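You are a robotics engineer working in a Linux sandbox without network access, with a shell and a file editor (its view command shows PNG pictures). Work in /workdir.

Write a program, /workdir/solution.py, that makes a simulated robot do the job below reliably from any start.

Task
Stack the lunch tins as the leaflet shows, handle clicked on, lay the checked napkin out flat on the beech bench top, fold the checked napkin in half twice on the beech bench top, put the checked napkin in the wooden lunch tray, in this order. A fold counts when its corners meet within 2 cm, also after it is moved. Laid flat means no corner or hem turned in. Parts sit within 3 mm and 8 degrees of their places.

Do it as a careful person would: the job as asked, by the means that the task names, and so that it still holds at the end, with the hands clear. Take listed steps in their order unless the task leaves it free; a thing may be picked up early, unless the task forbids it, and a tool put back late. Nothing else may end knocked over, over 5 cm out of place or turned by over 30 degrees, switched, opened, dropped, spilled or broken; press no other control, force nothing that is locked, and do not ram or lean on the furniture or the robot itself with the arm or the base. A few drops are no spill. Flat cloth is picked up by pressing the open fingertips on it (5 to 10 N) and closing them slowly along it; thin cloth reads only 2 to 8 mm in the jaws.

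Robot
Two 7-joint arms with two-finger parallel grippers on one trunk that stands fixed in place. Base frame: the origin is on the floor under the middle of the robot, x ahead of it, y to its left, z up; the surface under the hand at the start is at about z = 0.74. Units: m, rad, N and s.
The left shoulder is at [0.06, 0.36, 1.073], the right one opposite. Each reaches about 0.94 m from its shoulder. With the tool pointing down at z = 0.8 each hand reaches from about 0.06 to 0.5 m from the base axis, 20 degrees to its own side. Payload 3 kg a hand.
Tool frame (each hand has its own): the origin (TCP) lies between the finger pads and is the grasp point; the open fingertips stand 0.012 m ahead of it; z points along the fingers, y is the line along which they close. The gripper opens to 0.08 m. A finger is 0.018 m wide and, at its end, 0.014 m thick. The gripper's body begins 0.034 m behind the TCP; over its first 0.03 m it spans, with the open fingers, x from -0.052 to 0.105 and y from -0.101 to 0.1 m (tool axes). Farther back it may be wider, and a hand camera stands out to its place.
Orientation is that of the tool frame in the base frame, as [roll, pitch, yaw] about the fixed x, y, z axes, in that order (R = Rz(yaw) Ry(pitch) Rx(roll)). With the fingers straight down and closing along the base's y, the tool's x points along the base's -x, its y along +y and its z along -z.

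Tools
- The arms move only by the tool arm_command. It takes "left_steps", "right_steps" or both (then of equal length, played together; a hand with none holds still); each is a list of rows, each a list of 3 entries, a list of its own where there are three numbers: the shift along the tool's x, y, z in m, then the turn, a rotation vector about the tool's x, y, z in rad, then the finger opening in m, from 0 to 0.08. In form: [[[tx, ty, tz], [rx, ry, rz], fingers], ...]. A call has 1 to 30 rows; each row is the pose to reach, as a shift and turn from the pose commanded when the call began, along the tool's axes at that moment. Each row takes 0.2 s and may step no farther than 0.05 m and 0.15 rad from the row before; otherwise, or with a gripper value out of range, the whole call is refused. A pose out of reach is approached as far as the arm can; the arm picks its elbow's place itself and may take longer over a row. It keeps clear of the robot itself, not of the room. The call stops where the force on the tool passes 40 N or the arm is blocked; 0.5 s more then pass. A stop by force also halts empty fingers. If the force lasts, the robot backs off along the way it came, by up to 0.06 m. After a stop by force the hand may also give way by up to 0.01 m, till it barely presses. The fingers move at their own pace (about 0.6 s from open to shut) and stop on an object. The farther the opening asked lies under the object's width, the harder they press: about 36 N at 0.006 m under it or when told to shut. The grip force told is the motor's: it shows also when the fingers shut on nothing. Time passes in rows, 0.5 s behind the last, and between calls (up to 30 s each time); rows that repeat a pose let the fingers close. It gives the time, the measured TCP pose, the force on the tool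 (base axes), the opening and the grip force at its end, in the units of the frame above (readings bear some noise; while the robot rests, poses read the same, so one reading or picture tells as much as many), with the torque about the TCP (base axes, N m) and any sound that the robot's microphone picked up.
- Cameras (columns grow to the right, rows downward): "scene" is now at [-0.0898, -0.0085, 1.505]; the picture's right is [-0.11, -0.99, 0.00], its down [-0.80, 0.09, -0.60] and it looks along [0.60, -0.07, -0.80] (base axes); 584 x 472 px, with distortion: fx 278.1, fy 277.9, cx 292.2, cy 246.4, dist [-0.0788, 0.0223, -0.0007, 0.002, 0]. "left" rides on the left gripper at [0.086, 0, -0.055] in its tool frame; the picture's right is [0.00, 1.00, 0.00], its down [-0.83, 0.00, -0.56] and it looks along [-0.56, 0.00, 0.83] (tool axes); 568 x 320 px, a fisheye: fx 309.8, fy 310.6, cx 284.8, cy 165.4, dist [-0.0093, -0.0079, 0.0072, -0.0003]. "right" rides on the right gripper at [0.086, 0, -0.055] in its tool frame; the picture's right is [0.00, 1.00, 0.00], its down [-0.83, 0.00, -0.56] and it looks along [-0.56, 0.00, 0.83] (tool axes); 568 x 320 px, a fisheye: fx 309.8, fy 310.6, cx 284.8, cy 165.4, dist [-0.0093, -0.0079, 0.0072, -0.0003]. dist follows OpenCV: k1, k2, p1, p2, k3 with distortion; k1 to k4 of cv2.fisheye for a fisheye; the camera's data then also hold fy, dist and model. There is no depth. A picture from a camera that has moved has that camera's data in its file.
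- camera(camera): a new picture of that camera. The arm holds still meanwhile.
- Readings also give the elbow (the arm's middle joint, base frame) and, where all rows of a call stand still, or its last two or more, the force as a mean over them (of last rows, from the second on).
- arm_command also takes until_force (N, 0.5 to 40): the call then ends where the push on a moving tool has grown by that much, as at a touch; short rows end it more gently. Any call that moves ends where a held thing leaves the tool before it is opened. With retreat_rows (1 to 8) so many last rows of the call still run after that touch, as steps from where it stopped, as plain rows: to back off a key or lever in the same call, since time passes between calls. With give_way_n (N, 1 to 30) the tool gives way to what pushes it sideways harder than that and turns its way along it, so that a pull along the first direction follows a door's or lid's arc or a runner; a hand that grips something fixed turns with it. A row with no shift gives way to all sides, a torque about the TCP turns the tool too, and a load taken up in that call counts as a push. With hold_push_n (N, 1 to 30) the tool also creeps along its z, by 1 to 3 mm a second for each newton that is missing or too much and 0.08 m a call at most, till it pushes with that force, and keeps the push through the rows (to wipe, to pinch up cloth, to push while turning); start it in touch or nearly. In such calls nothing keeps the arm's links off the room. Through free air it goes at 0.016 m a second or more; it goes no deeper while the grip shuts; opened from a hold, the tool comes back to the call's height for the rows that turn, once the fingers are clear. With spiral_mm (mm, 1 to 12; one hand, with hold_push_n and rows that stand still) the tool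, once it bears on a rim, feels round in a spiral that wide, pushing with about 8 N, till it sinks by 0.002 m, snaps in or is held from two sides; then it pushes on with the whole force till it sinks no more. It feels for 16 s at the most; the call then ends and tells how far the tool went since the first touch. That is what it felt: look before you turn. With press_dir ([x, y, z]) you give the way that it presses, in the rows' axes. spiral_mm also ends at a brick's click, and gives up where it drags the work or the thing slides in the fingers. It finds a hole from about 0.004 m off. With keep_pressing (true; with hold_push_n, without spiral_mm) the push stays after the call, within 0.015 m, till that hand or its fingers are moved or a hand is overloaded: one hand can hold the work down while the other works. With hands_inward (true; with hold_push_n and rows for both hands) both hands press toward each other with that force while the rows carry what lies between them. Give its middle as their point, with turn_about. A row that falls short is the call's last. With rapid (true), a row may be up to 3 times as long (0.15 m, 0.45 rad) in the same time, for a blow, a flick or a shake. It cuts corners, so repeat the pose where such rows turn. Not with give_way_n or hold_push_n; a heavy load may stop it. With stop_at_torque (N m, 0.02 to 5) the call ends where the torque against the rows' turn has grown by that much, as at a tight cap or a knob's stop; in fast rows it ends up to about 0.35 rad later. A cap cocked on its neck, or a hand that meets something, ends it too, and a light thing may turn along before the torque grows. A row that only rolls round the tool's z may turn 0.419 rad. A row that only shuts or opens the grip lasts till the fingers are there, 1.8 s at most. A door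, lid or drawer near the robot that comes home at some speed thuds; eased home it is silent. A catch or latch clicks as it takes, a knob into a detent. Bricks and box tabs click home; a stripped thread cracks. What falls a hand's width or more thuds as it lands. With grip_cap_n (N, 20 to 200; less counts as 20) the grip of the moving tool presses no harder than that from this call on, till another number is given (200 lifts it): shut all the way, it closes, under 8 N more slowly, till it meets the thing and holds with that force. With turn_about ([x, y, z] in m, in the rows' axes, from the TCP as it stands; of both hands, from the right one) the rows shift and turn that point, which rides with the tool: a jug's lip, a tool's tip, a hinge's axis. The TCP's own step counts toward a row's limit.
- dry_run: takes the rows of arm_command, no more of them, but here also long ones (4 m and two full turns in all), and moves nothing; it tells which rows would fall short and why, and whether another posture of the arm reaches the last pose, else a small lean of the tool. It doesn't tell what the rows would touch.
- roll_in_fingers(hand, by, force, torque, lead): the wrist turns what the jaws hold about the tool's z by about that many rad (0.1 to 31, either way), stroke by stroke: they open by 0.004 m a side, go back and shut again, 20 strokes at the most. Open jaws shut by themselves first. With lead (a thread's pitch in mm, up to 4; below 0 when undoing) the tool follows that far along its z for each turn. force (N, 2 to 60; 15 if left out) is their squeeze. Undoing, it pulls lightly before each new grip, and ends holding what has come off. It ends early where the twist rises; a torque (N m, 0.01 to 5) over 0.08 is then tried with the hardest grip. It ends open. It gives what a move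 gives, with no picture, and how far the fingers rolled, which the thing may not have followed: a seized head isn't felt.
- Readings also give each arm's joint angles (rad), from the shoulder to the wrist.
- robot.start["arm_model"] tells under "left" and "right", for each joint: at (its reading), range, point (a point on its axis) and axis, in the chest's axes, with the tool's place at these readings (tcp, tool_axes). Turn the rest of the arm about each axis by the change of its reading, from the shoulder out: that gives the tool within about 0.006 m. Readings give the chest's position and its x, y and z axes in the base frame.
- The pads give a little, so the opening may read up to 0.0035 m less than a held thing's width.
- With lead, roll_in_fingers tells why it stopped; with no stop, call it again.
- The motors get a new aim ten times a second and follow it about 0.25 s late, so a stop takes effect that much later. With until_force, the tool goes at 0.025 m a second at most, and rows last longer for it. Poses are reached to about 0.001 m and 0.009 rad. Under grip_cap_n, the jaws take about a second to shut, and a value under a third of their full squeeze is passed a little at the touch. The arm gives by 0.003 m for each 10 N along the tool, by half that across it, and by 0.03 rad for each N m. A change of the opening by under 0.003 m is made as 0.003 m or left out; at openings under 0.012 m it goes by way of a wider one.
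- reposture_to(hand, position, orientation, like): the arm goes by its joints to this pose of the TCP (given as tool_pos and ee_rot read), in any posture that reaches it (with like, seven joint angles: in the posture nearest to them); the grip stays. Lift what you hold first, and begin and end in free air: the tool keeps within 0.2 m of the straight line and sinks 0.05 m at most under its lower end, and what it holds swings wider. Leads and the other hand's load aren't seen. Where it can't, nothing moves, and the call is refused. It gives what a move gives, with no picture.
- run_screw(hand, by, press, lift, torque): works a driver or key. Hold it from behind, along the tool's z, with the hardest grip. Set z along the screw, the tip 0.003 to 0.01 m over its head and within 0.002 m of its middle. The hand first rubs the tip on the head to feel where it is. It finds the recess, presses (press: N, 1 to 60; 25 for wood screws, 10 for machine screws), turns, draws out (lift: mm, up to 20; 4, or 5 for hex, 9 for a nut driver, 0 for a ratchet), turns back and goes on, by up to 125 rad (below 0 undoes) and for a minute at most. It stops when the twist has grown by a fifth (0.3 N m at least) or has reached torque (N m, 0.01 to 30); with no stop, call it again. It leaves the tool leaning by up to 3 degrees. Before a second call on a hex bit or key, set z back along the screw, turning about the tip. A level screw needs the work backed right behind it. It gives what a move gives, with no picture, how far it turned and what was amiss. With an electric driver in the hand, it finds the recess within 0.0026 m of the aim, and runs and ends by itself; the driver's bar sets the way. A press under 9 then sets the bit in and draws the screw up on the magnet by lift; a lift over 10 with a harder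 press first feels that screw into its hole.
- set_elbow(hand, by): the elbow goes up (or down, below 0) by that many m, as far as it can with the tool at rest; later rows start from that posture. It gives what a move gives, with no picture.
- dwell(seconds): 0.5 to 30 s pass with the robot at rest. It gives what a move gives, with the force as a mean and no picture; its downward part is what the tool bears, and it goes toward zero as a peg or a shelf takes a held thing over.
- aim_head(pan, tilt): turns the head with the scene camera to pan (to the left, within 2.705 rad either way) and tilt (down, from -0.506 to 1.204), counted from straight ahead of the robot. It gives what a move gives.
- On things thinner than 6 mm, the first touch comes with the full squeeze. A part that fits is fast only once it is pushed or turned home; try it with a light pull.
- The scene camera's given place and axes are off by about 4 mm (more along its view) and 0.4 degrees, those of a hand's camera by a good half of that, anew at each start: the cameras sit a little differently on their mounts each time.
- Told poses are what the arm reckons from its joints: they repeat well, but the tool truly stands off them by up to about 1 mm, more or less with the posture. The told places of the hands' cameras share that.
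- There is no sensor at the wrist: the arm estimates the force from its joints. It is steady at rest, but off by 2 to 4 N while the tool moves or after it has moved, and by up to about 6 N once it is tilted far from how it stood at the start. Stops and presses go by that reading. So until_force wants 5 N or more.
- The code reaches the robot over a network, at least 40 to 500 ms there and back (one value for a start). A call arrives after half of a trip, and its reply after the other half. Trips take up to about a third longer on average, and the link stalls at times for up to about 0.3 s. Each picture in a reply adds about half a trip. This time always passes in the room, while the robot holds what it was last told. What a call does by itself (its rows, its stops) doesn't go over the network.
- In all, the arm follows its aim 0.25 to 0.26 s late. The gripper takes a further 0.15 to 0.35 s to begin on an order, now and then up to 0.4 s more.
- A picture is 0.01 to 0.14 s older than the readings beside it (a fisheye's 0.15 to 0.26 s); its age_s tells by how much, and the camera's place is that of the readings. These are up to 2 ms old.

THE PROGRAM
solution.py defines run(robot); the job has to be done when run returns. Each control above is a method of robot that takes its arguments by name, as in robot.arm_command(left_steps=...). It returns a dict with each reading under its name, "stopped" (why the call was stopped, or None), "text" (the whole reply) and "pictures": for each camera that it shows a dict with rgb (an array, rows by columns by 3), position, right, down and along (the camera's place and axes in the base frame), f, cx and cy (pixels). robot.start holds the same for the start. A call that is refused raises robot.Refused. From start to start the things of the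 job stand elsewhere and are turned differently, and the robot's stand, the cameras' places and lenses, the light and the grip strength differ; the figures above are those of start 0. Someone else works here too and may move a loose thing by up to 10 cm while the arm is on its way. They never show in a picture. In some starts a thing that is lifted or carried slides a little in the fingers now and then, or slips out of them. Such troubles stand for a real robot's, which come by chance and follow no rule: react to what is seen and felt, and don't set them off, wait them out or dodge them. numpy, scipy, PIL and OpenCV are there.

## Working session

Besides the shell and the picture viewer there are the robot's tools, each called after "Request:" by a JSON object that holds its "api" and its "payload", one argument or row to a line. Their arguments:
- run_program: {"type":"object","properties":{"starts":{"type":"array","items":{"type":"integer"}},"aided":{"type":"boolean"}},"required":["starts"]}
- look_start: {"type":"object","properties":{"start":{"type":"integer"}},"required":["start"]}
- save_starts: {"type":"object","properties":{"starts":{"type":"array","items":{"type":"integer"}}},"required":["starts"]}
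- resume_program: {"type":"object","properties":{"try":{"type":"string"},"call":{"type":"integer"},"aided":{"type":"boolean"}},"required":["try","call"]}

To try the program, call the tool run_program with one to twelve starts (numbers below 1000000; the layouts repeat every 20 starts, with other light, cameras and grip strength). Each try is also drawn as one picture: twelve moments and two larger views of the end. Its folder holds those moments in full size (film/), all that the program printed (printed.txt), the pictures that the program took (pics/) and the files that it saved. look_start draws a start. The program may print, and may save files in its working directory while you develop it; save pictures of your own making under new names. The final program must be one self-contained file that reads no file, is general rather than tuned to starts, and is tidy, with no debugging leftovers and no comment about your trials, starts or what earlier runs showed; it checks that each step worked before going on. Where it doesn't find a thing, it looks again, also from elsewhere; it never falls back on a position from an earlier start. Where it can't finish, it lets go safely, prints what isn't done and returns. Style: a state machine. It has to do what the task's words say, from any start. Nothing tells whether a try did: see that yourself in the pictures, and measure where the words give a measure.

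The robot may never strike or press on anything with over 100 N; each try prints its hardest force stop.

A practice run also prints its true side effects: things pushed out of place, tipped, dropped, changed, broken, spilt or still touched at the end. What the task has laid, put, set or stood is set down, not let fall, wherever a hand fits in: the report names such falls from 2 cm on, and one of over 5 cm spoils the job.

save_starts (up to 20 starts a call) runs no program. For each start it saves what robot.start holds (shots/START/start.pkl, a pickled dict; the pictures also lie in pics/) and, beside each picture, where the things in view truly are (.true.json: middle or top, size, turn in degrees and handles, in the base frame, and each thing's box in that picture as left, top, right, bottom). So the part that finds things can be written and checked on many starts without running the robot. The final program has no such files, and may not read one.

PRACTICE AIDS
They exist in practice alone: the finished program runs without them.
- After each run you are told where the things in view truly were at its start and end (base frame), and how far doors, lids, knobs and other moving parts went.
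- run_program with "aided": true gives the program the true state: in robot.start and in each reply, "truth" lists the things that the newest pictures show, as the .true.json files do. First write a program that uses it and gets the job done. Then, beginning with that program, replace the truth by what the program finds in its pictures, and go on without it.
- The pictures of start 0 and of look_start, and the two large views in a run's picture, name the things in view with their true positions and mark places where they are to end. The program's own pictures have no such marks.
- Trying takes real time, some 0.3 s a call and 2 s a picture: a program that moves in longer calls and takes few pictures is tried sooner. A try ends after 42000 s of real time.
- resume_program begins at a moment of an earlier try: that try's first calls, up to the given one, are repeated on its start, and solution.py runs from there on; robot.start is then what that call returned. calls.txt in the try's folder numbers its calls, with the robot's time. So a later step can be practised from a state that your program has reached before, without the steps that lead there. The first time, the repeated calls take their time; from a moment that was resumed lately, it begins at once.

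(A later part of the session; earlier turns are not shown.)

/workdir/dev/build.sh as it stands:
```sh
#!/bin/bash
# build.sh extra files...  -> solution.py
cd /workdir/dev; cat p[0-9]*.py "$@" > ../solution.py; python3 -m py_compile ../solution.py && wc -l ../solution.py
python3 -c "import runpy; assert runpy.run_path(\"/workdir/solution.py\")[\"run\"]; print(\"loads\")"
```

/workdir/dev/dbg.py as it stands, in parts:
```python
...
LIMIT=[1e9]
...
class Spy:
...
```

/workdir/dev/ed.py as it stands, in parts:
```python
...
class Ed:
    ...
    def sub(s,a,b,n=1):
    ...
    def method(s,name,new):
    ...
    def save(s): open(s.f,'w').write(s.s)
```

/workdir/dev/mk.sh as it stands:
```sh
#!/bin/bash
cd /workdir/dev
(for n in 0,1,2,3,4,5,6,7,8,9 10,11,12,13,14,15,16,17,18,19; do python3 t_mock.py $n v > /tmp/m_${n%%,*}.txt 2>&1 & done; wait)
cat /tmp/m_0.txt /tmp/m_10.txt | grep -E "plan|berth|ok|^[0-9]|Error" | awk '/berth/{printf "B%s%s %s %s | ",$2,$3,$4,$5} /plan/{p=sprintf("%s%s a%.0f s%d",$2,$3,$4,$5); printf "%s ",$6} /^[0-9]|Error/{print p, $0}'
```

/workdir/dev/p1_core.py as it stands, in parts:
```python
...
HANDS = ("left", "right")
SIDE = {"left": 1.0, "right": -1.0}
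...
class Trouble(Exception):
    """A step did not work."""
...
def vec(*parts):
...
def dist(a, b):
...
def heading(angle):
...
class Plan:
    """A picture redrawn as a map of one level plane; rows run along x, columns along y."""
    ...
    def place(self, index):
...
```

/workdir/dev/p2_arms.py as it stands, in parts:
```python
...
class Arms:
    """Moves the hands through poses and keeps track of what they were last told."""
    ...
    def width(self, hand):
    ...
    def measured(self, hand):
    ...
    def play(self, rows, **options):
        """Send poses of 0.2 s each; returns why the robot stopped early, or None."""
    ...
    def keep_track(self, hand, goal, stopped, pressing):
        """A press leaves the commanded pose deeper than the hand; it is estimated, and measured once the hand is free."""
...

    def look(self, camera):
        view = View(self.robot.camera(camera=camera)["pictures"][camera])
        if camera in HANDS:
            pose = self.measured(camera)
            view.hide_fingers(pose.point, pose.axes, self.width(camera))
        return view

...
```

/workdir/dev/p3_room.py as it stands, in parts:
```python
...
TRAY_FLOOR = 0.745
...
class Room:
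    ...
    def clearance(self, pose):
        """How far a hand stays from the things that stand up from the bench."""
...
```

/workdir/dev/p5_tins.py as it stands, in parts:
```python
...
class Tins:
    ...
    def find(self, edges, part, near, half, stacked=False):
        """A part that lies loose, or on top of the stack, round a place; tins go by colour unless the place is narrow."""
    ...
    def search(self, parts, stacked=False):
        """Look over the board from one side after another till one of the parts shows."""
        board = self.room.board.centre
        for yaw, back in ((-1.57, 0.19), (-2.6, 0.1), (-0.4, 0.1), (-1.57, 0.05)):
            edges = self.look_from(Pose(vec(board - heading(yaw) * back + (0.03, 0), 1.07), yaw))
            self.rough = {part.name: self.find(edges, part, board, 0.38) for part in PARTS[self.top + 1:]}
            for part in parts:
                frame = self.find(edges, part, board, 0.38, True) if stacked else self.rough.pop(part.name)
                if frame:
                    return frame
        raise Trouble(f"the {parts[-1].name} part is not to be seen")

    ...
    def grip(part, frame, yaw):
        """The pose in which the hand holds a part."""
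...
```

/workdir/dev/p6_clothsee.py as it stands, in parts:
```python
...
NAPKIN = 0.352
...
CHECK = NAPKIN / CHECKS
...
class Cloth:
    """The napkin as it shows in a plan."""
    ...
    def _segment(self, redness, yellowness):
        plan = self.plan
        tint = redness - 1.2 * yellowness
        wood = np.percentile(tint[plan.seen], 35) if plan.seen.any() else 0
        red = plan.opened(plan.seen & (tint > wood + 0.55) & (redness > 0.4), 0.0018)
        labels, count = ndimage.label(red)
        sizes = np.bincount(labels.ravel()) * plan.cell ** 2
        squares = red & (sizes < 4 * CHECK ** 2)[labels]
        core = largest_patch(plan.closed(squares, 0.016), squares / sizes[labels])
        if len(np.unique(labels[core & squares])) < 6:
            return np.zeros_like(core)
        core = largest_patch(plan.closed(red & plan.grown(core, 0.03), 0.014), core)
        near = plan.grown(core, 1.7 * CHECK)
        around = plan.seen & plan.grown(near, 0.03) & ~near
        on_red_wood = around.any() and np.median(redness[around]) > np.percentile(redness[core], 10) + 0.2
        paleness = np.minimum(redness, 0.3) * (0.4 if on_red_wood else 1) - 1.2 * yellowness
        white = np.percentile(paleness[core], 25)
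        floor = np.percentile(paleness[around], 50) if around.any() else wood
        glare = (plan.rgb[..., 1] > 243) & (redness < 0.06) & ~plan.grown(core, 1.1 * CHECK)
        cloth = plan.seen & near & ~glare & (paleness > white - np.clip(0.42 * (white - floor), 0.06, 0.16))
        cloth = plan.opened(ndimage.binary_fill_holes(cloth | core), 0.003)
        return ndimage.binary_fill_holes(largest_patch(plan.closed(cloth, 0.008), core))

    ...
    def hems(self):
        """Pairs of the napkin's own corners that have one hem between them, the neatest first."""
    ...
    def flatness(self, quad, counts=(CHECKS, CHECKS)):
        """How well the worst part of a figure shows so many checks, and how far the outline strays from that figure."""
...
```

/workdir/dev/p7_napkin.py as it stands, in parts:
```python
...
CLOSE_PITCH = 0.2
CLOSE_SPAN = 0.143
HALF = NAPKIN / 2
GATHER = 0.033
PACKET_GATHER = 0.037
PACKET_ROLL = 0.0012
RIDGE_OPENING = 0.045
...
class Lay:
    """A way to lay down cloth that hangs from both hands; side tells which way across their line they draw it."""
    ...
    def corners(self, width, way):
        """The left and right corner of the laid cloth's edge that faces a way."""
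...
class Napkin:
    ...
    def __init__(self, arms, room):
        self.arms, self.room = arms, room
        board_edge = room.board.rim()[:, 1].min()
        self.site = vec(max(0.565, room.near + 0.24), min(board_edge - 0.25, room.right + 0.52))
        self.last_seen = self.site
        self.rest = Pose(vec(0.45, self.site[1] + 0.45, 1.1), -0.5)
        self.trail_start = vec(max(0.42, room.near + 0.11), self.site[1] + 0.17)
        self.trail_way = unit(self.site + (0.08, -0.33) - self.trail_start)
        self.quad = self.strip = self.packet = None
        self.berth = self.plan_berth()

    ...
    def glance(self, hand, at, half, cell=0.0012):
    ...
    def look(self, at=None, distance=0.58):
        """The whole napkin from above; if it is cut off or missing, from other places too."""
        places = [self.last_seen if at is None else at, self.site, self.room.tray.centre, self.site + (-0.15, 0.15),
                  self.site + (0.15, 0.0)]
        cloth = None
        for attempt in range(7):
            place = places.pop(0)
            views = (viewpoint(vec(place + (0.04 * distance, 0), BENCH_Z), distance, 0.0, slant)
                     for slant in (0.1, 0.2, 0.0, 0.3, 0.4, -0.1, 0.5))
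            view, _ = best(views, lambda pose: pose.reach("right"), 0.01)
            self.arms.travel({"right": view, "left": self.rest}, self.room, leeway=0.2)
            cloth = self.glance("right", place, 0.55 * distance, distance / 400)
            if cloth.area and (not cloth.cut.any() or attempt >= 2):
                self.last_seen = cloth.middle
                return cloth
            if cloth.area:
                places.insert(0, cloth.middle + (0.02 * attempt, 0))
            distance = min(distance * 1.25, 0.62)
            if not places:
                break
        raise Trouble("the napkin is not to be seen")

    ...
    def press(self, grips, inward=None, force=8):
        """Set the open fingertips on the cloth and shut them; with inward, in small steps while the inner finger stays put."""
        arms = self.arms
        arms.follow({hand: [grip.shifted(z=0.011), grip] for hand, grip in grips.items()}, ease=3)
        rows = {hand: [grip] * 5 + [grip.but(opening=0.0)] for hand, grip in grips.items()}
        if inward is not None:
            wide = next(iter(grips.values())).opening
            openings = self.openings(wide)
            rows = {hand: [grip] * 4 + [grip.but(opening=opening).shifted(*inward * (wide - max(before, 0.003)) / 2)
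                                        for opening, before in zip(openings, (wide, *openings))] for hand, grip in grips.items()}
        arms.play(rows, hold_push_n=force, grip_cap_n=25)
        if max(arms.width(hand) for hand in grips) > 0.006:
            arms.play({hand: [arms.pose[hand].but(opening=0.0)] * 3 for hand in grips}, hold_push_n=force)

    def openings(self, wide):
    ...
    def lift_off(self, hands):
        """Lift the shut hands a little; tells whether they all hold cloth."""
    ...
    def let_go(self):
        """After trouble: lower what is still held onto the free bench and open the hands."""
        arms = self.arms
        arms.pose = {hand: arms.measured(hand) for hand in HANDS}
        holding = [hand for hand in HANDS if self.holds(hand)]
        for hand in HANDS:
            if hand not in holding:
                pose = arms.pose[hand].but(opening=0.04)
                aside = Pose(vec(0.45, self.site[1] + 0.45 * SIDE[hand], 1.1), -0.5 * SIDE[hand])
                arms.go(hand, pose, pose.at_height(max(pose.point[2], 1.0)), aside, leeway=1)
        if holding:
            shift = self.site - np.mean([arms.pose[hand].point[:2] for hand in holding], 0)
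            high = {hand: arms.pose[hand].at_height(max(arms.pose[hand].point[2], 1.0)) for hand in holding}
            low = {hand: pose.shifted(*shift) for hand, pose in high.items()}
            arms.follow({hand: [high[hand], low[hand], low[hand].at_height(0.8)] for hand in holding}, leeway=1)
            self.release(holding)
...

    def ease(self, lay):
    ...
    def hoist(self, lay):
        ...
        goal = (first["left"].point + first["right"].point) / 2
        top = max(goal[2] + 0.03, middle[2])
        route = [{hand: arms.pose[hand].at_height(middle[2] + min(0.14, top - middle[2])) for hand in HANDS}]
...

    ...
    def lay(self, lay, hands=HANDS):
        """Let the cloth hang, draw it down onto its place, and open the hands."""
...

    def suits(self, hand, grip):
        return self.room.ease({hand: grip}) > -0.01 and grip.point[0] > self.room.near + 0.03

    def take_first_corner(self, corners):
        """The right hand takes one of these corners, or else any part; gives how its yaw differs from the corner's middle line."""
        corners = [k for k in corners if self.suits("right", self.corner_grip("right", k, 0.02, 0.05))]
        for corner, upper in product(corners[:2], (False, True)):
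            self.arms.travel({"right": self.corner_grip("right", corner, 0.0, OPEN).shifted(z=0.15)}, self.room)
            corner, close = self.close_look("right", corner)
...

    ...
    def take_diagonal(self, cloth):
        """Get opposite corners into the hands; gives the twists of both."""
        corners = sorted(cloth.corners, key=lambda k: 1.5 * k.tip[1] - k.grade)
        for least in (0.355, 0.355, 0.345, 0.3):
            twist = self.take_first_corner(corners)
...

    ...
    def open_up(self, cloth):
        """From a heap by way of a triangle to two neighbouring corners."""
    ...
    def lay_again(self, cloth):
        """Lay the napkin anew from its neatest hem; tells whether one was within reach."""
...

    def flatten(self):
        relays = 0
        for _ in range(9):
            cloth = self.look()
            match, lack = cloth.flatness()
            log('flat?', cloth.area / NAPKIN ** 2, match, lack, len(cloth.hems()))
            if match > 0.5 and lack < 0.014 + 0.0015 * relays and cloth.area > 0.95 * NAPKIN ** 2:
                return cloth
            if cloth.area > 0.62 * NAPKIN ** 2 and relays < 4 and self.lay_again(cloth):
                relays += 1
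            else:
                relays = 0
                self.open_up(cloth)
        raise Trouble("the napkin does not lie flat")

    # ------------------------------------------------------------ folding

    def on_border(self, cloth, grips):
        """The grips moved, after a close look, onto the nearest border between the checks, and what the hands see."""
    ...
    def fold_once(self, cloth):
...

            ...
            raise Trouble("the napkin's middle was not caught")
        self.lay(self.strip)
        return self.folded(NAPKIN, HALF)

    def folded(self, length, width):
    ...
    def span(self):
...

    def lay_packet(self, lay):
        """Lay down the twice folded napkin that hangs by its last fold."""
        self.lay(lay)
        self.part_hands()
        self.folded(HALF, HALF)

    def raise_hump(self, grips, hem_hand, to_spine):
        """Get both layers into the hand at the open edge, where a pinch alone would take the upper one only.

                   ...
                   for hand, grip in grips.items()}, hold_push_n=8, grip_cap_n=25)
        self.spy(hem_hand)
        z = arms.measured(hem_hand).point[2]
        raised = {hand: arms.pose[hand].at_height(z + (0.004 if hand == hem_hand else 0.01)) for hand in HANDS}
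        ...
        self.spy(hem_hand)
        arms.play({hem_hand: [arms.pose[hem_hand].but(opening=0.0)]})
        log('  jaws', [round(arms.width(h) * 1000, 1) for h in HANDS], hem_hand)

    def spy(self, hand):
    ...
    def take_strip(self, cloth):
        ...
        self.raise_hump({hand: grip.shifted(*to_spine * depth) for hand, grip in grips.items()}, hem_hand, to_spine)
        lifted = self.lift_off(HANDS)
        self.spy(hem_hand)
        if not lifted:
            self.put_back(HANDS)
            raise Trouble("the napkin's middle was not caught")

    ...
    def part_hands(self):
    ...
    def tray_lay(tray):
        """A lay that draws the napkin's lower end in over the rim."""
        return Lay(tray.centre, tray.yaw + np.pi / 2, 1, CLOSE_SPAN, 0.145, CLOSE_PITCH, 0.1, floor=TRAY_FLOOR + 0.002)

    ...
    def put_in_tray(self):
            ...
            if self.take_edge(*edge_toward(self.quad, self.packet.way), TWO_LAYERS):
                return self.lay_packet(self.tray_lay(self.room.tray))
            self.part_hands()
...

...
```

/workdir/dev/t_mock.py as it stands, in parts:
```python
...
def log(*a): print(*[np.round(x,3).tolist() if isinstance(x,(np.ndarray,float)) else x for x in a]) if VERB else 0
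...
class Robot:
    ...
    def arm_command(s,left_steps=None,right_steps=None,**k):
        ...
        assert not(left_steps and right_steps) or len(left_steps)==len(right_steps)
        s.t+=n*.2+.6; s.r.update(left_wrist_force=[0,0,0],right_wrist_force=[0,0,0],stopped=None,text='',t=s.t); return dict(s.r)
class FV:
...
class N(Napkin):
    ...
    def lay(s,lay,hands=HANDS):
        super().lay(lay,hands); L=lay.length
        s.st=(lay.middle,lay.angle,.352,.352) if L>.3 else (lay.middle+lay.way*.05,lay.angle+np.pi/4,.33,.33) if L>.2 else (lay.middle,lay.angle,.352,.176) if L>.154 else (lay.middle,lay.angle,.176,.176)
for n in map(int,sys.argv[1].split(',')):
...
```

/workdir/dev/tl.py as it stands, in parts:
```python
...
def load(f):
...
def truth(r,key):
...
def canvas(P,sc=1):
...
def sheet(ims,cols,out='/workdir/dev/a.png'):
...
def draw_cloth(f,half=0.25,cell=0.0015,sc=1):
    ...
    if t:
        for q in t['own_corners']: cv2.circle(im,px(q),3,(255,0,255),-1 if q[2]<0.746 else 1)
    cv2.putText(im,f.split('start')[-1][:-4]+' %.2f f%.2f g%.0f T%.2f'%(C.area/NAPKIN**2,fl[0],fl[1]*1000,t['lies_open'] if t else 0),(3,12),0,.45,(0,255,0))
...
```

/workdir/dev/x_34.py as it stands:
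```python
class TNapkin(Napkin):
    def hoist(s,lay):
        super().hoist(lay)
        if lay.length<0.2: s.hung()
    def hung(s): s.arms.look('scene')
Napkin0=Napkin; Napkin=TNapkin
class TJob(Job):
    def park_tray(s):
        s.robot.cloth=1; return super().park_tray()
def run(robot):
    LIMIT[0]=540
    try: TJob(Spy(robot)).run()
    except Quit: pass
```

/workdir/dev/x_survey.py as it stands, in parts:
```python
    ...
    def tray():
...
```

```bash
cd /workdir/dev; python3 - <<'EOF'
from ed import Ed
e=Ed('p2_arms.py')
e.sub('''    def look(self, camera):''','''    def unwind(self, hand):
        """High in free air: undo the twist that builds up in the upper arm as the hand goes to and fro."""
        joints = self.reading[hand + "_joint angles"]
        if abs(joints[2]) > 0.55:
            pose = self.pose[hand]
            with suppress(self.robot.Refused):
                self.reading = self.robot.reposture_to(
                    hand=hand, position=pose.point.tolist(), orientation=Rotation.from_matrix(pose.axes).as_euler("xyz").tolist(),
                    like=[0.0, 0.0, 0.0, joints[3], 0.0, joints[5], joints[6]])
                self.pose[hand] = self.measured(hand)
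            log('  unwind', hand, np.round(joints, 1), np.round(self.reading[hand + "_joint angles"], 1), dist(pose.point, self.pose[hand].point), self.reading["t"])

    def look(self, camera):''')
e.save()

e=Ed('p5_tins.py')
e.sub('''            self.rough = {part.name: self.find(edges''','''            self.arms.unwind("left")
            self.rough = {part.name: self.find(edges''')
e.save()

e=Ed('p7_napkin.py')
e.sub('PACKET_GATHER = 0.037\nPACKET_ROLL = 0.0012','PACKET_GATHER = 0.022\nPACKET_ROLL = 0.0022')
e.sub('''        self.quad = self.strip = self.packet = None
''','''        self.quad = self.strip = self.packet = self.open_side = self.open_corner = None
        self.rounds = 0
''')
e.sub('''            cloth = self.glance("right", place, 0.55 * distance, distance / 400)
''','''            for hand in HANDS:
                self.arms.unwind(hand)
            cloth = self.glance("right", place, 0.55 * distance, distance / 400)
''')
e.sub('''            openings = self.openings(wide)
''','''            openings = wide * vec(0.8, 0.6, 0.4, 0.2, np.zeros(5))
''')
e.method('openings','')
e.sub('top = max(goal[2] + 0.03, middle[2])','top = max(goal[2] + 0.04, middle[2])')
e.method('suits','''
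    def suits(self, hand, grip):
        return self.room.ease({hand: grip}) > -0.01 and self.room.clearance(grip) > 0.002 and grip.point[0] > self.room.near + 0.03
''')
e.sub('''        for corner, upper in product(corners[:2], (False, True)):
''','''        folded, self.open_corner = self.open_corner is not None, None
        for corner, upper in product(corners[:2], (folded, True)):
''')
e.sub('''        corners = sorted(cloth.corners, key=lambda k: 1.5 * k.tip[1] - k.grade)
''','''        corners = sorted(cloth.corners, key=lambda k: 1.5 * k.tip[1] - k.grade if self.open_corner is None else -k.tip @ self.open_corner)
''')
e.method('flatten','''
    def flatten(self):
        relays = 0
        self.rounds += 1
        for _ in range(9):
            cloth = self.look()
            quad = cloth.quad() if cloth.area > 0.95 * NAPKIN ** 2 else None
            match, lack = (0, NAPKIN) if quad is None else cloth.flatness(quad)
            log('flat?', cloth.area / NAPKIN ** 2, match, lack, len(cloth.hems()))
            if match > 0.5 and lack < 0.014 + 0.0015 * relays:
                return cloth
            if cloth.area > 0.62 * NAPKIN ** 2 and relays < 4 and self.lay_again(cloth):
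                relays += 1
            else:
                relays = 0
                self.open_up(cloth)
        raise Trouble("the napkin does not lie flat")
''')
e.sub('''        self.lay(self.strip)
        return self.folded(NAPKIN, HALF)''','''        self.lay(self.strip)
        self.open_corner = -self.strip.way - (0, 0.3)
        return self.folded(NAPKIN, HALF)''')
e.method('folded','''
    def folded(self, length, width, leeway=0.0):
        """The folded napkin from above; it has to be of that size, with its checks undisturbed and no layer standing out."""
        cloth = self.look(distance=0.22 + 0.75 * length)
        quad = cloth.quad()
        if quad is not None:
            if dist(quad[0], quad[1]) < dist(quad[1], quad[2]):
                quad = np.roll(quad, 1, 0)
            excess = np.linalg.norm(quad - np.roll(quad, -1, 0), axis=1) - (length, width, length, width)
            match, lack = cloth.flatness(quad, (round(length / CHECK), round(width / CHECK)))
            log('folded', np.int32(excess * 1000), cloth.area / (length * width), match, lack)
            leeway += min(0.002 * (self.rounds - 1), 0.008)
            if max(abs(excess).max(), lack) < 0.0135 + leeway and match > 0.8 - 50 * leeway:
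                self.quad = quad
                return cloth
        raise Trouble("the fold is not neat")
''')
e.sub('''        self.lay(lay)
        self.part_hands()
        self.folded(HALF, HALF)
''','''        self.lay(lay)
        self.open_corner = self.open_side * heading(lay.angle) - lay.way
        self.part_hands()
        self.folded(HALF, HALF)
''')
e.sub('''        self.spy(hem_hand)
        z = arms''','''        z = arms''')
e.sub('''        self.spy(hem_hand)
        arms.play({hem_hand''','''        arms.play({hem_hand''')
e.method('spy','')
e.sub('''        lifted = self.lift_off(HANDS)
        self.spy(hem_hand)
        if not lifted:
''','''        self.open_side = SIDE[hem_hand]
        if not self.lift_off(HANDS) or self.arms.width(hem_hand) > 0.008:
''')
e.sub('''        return Lay(tray.centre, tray.yaw + np.pi / 2, 1, CLOSE_SPAN, 0.145, CLOSE_PITCH, 0.1, floor=TRAY_FLOOR + 0.002)''',
'''        return Lay(tray.centre + heading(tray.yaw) * 0.004, tray.yaw + np.pi / 2, 1, CLOSE_SPAN, 0.165, CLOSE_PITCH, 0.075,
                   floor=TRAY_FLOOR + 0.002)''')
e.sub('''            self.folded(HALF, HALF)
            if self.take_edge''','''            self.folded(HALF, HALF, 0.003)
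            if self.take_edge''')
e.sub('''        self.folded(HALF, HALF)
        if self.room.tray.gap''','''        self.folded(HALF, HALF, 0.01)
        if self.room.tray.gap''')
e.save()
e=Ed('t_mock.py')
e.sub('if L>.154 else','if lay.span>.2 else').sub("s.t+=n*.2+.6;","s.t+=n*.2+.6;").save()
EOF
grep -n "def lay_again" -A16 p7_napkin.py | head -5; grep -n "Lay(" p7_napkin.py | cut -c1-170; ./mk.sh
```

```text
410:    def lay_again(self, cloth):
411-        """Lay the napkin anew from its neatest hem; tells whether one was within reach."""
412-        def margin(ends):
413-            grips = self.edge_grips(*ends)[0]
414-            left, right = (grips[hand].point[:2] for hand in HANDS)
294:        self.lay(self.plan_lay([Lay(self.site, angle, side, span, 0.325, extra=0.08, drop=0.014, twists=(0, twist))], NAPKIN))
404:        wish = Lay(self.site + (0.006, 0), np.radians(80), -1, span, 0.245, CLOSE_PITCH, 0.04, 0.031, twists=twists)
503:        wishes = [Lay(self.site, np.radians(angle), side, RIDGE_SPAN, 0.155) for angle in (140, 40) for side in (1, -1)]
514:        wish = Lay(self.site + (-0.02, 0.08), np.pi / 2, 1, CLOSE_SPAN, 0.143, CLOSE_PITCH)
580:        return Lay(tray.centre + heading(tray.yaw) * 0.004, tray.yaw + np.pi / 2, 1, CLOSE_SPAN, 0.165, CLOSE_PITCH, 0.075,
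B[0.42,-0.41] 0.2 0.011 | 0.023 0.02 0.022 0.02 0.022 [0.495,-0.068] a90 s1 0 ok 69 183 cpu 4
B[0.45,-0.395] 0.2 0.011 | 0.02 0.02 0.021 0.023 0.024 [0.52,-0.049] a90 s1 1 ok 70 184 cpu 4
B[0.525,-0.365] 0.35 0.011 | 0.018 0.005 0.005 0.022 0.019 [0.531,-0.095] a119 s1 2 ok 69 186 cpu 12
B[0.435,-0.41] 0.2 0.011 | 0.02 0.02 0.02 0.022 0.031 [0.545,-0.048] a90 s1 3 ok 69 183 cpu 3
B[0.465,-0.38] 0.2 0.011 | 0.02 0.021 0.022 0.022 0.017 [0.47,-0.12] a104 s1 4 ok 70 187 cpu 5
B[0.48,-0.38] 0.35 0.011 | 0.02 0.02 0.022 0.022 0.019 [0.62,-0.063] a119 s1 5 ok 69 186 cpu 6
B[0.45,-0.395] 0.2 0.011 | 0.02 0.021 0.022 0.033 0.024 [0.545,0.016] a90 s1 6 ok 70 183 cpu 4
B[0.435,-0.395] 0.2 0.016 | 0.025 0.02 0.02 0.022 0.019 [0.645,-0.153] a119 s1 7 ok 70 186 cpu 5
B[0.48,-0.365] 0.2 0.013 | 0.021 0.02 0.021 0.022 0.019 [0.502,-0.111] a104 s1 8 ok 69 185 cpu 6
B[0.51,-0.38] 0.35 0.011 | 0.022 0.021 0.022 0.022 0.018 [0.523,-0.12] a104 s1 9 ok 69 184 cpu 5
B[0.42,-0.365] 0.2 0.013 | 0.019 0.02 0.02 0.025 0.02 [0.52,-0.04] a61 s1 10 ok 70 180 cpu 6
B[0.42,-0.41] 0.2 0.011 | 0.006 0.015 0.021 0.022 [0.52,-0.109] a61 s1 11 ok 70 151 cpu 9
B[0.525,-0.35] 0.35 0.011 | 0.023 0.022 0.023 0.024 0.021 [0.527,-0.047] a76 s1 12 ok 69 181 cpu 4
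B[0.42,-0.365] 0.2 0.015 | 0.015 0.021 0.023 0.022 0.022 [0.545,-0.088] a61 s1 13 ok 70 181 cpu 6
B[0.465,-0.38] 0.2 0.011 | 0.021 0.024 0.024 0.022 0.026 [0.495,-0.036] a90 s1 14 ok 69 183 cpu 4
B[0.435,-0.41] 0.2 0.011 | 0.019 0.024 0.021 0.026 0.037 [0.545,0.007] a90 s1 15 ok 71 184 cpu 6
B[0.51,-0.38] 0.35 0.011 | 0.021 0.019 0.02 0.02 0.018 [0.473,-0.128] a119 s1 16 ok 69 185 cpu 7
B[0.51,-0.38] 0.35 0.01 | 0.021 0.02 0.022 0.021 0.021 [0.473,-0.08] a76 s1 17 ok 70 182 cpu 4
B[0.42,-0.41] 0.2 0.014 | 0.019 0.018 0.018 0.018 0.019 [0.62,-0.151] a119 s1 18 ok 70 187 cpu 22
B[0.495,-0.35] 0.2 0.011 | 0.024 0.023 0.021 0.023 0.021 [0.495,-0.024] a90 s1 19 ok 69 184 cpu 5
```

```bash
cd /workdir/dev; cat > x_57.py <<'EOF'
class XNapkin(TNapkin):
    def lift_off(s,hands):
        ok=super().lift_off(hands)
        if len(hands)==2: log('  lifted',[round(s.arms.width(h)*1000,1) for h in hands])
        if len(hands)==2 and s.span()<0.2: s.spy()
        return ok
    def spy(s): s.arms.look('left')
Napkin=XNapkin
class XJob(TJob):
    def park_tray(s):
        if not s.robot.cloth: LIMIT[0]=s.arms.reading['t']+CLOTH_TIME
        return super().park_tray()
CLOTH_TIME=420
def run(robot):
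    LIMIT[0]=480
    try: XJob(Spy(robot)).run()
    except Quit: pass
EOF
./build.sh dbg.py x_34.py x_57.py; cat t_smoke.py | head -20
```

```text
2103 ../solution.py
loads
from tl import *
import time
v,r=load('../runs/026_start5/003_run.pkl'); room=find_room(v)
class A: pass
T=Tins(A(),room)
v,r=load('../runs/026_start5/007_survey.pkl'); T.base=upright((0.426,0.211),0.749,-1.56)
T.room.posts=np.vstack([T.furniture]+[vec(end[:2],0.008,0.914) for end in T.base.place(RODS)]+[vec(T.base.point[:2],.048,.795)])
for f in ('009_locate','033_locate'):
    v,r=load('../runs/026_start5/%s.pkl'%f); e=Edges(v); fr=T.find(e,YELLOW,np.array([.415,.372]),0.04)
    tins=[rim for rim in find_rims(e, fr.point[:2], 0.17, BOARD_Z + RED.foot) if dist(rim.point, fr.point) > 0.05]
    g=T.easiest_grip(YELLOW,fr,tins); print(fr.point,[t.point for t in tins],g,T.grip_margin(g,tins))
T.rough={'red':tins[0]}
t=time.time(); T.carrying=YELLOW,0.5; T.holds=lambda p:True; T.fly=print; T.lower=lambda *a:0; T.in_jaws=lambda p:0; T.let_go=print; T.set_down(); print(time.time()-t)
```

```bash
cd /workdir/dev; python3 - <<'EOF'
from ed import Ed
e=Ed('p2_arms.py')
e.sub('''                self.pose[hand] = self.measured(hand)
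            log('  unwind\'''','''                self.keep_track(hand, pose, self.reading["stopped"], False)
            log('  unwind\'''').sub("dist(pose.point, self.pose[hand].point), self.reading","dist(pose.point, self.measured(hand).point), self.reading").save()
EOF
cat > t_ver5.py <<'EOF'
from tl import *
ims=[]
for f in sys.argv[2:]:
    v,r=load(f); t=truth(r,'napkin'); c=np.array(t['own_corners']); S=max(dist(a,b) for a,b in combinations(c,2))
    z=0.747 if c[:,2].min()>0.744 else 0.742; D=0.352
    C=Cloth(Plan(v,t['centre'],0.55*D,z,D/400)); P=Plan(v,t['centre'],0.125,z,0.00065); im,px=canvas(P)
    for p in C.outline[::2]: cv2.circle(im,px(p),1,(255,0,0),-1)
    for p in c: cv2.circle(im,px(v.place+(p-v.place)*(z-v.place[2])/(p[2]-v.place[2])),3,(0,255,0),-1 if p[2]<z+0.003 else 1)
    cv2.putText(im,f[8:11]+' '+f.split('start')[-1][:-11]+' S%d'%(S*1000),(3,12),0,.45,(255,0,0)); ims.append(im)
sheet(ims,int(sys.argv[1]))
EOF
python3 t_ver5.py 4 ../runs/054_start2/113_f* ../runs/054_start9/129_f* ../runs/053_start127/197_f* ../runs/053_start131/193_f* ../runs/053_start110/176_f* ../runs/054_start125/112_f* ../runs/054_start135/112_f* ../runs/054_start9/100_f*
```

```text
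(no output)
```

View /workdir/dev/a.png

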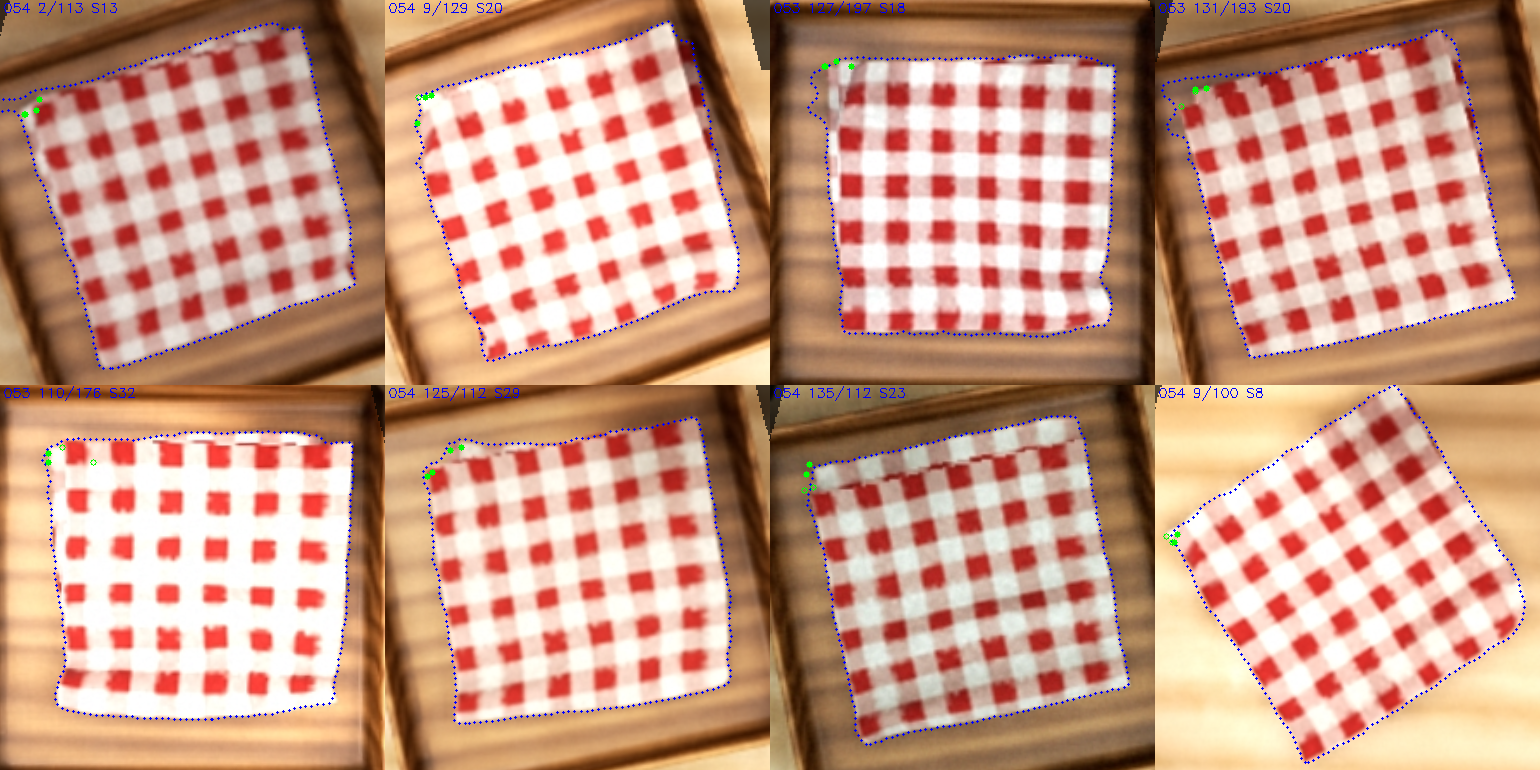

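```bash
cd /workdir/dev; python3 - <<'EOF'
from ed import Ed
e=Ed('p6_clothsee.py')
e.sub('''        cloth = plan.seen & near & ~glare & (paleness''','''        if on_red_wood:
            blue = plan.rgb[..., 2]
            glare = ~red & (blue < 0.7 * np.median(blue[around]) + 0.3 * np.percentile(blue[core], 80))
        cloth = plan.seen & near & ~glare & (paleness''').save()
EOF
python3 t_ver5.py 4 ../runs/054_start2/113_f* ../runs/054_start9/129_f* ../runs/053_start127/197_f* ../runs/053_start131/193_f* ../runs/053_start110/176_f* ../runs/054_start125/112_f* ../runs/054_start135/112_f* ../runs/054_start116/129_f*; python3 t_ver4.py 053,054 | grep " T "
```

```text
054    2/113 S 13 T ex   0  14 A1.07 match 0.63 gap 10
053  127/197 S 18 T ex  -7  14 A1.03 match 0.67 gap  6
054    9/129 S 20 T ex  -6  12 A1.03 match 0.82 gap  8
053  131/193 S 20 T ex  -1   8 A1.04 match 0.57 gap 10
054  135/112 S 23 T ex   2   7 A1.06 match 0.90 gap  5
054  125/112 S 29 T ex  -2   7 A1.04 match 0.46 gap 10
053  110/176 S 32 T ex  -2  23 A1.09 match 0.52 gap  8
053  126/176 S 55 T ex  -7   4 A1.00 match -0.04 gap  8
053  135/188 S 56 T ex  -1   2 A1.02 match -0.04 gap  8
053  135/176 S 57 T ex  -3   1 A1.00 match -0.04 gap  8
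054  116/129 S 63 T ex   0   9 A1.07 match 0.41 gap 12
054  128/133 S 67 T ex  -1  21 A1.13 match 0.29 gap 17
054  110/113 S122 T ex  11  50 A1.21 match -0.20 gap 45
```

View /workdir/dev/a.png

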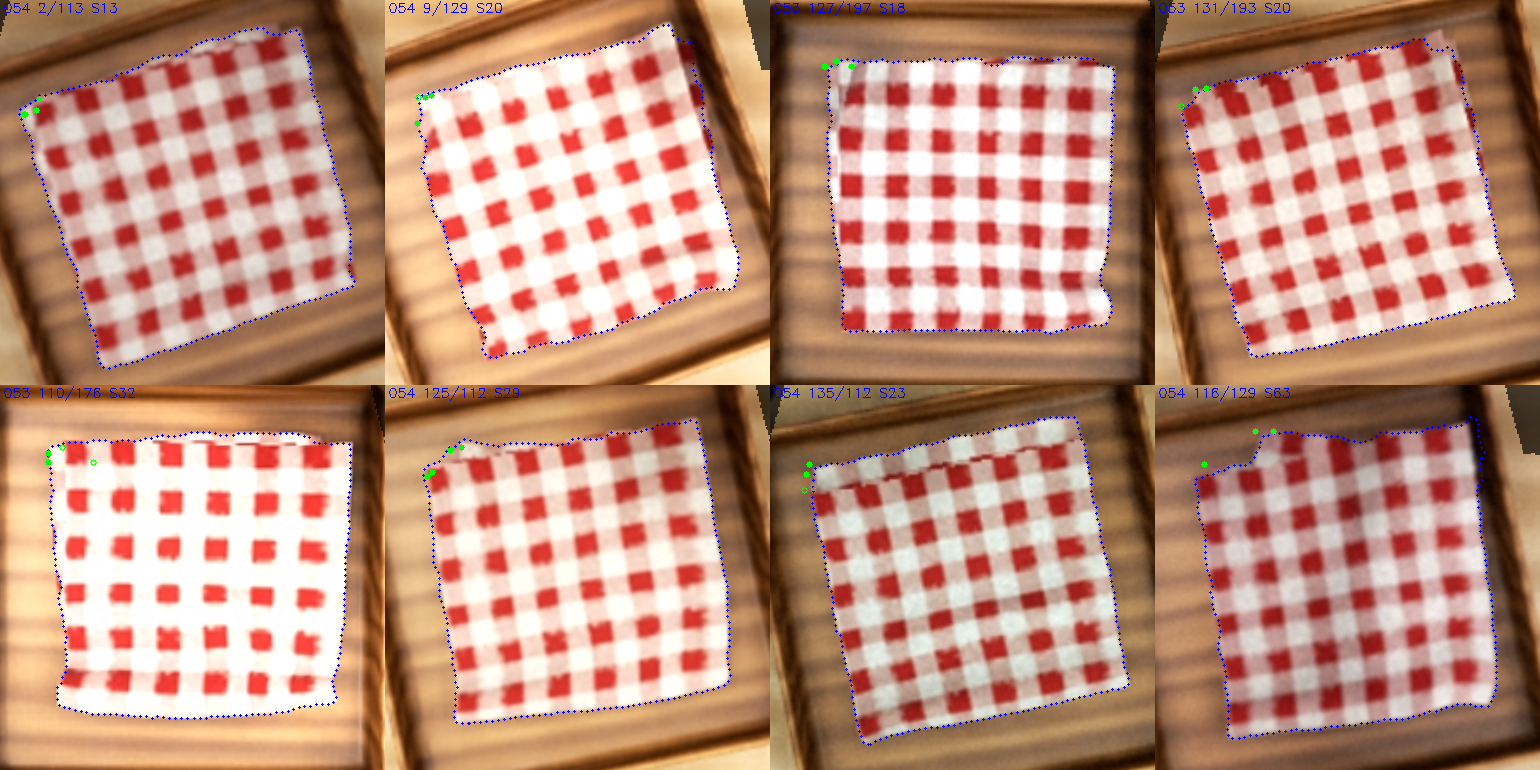

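```bash
cd /workdir/dev; python3 - <<'EOF'
from ed import Ed
e=Ed('p7_napkin.py')
e.sub("leeway += min(0.002 * (self.rounds - 1), 0.008)","leeway = max(leeway, min(0.0015 * (self.rounds - 1), 0.005))")
e.sub('''    def lay_packet(self, lay):''','''    def lay_packet(self, lay, leeway=0.0):''').sub('''        self.part_hands()
        self.folded(HALF, HALF)
''','''        self.part_hands()
        self.folded(HALF, HALF, leeway)
''').sub("self.lay_packet(self.tray_lay(self.room.tray))","self.lay_packet(self.tray_lay(self.room.tray), 0.003)")
e.sub("self.folded(HALF, HALF, 0.003)\n","self.folded(HALF, HALF, 0.006)\n")
e.save()
EOF
python3 t_mock.py 3,18; ./build.sh dbg.py x_34.py x_57.py
```

```text
3 ok 69 183 cpu 4
18 ok 70 187 cpu 21
2106 ../solution.py
loads
```

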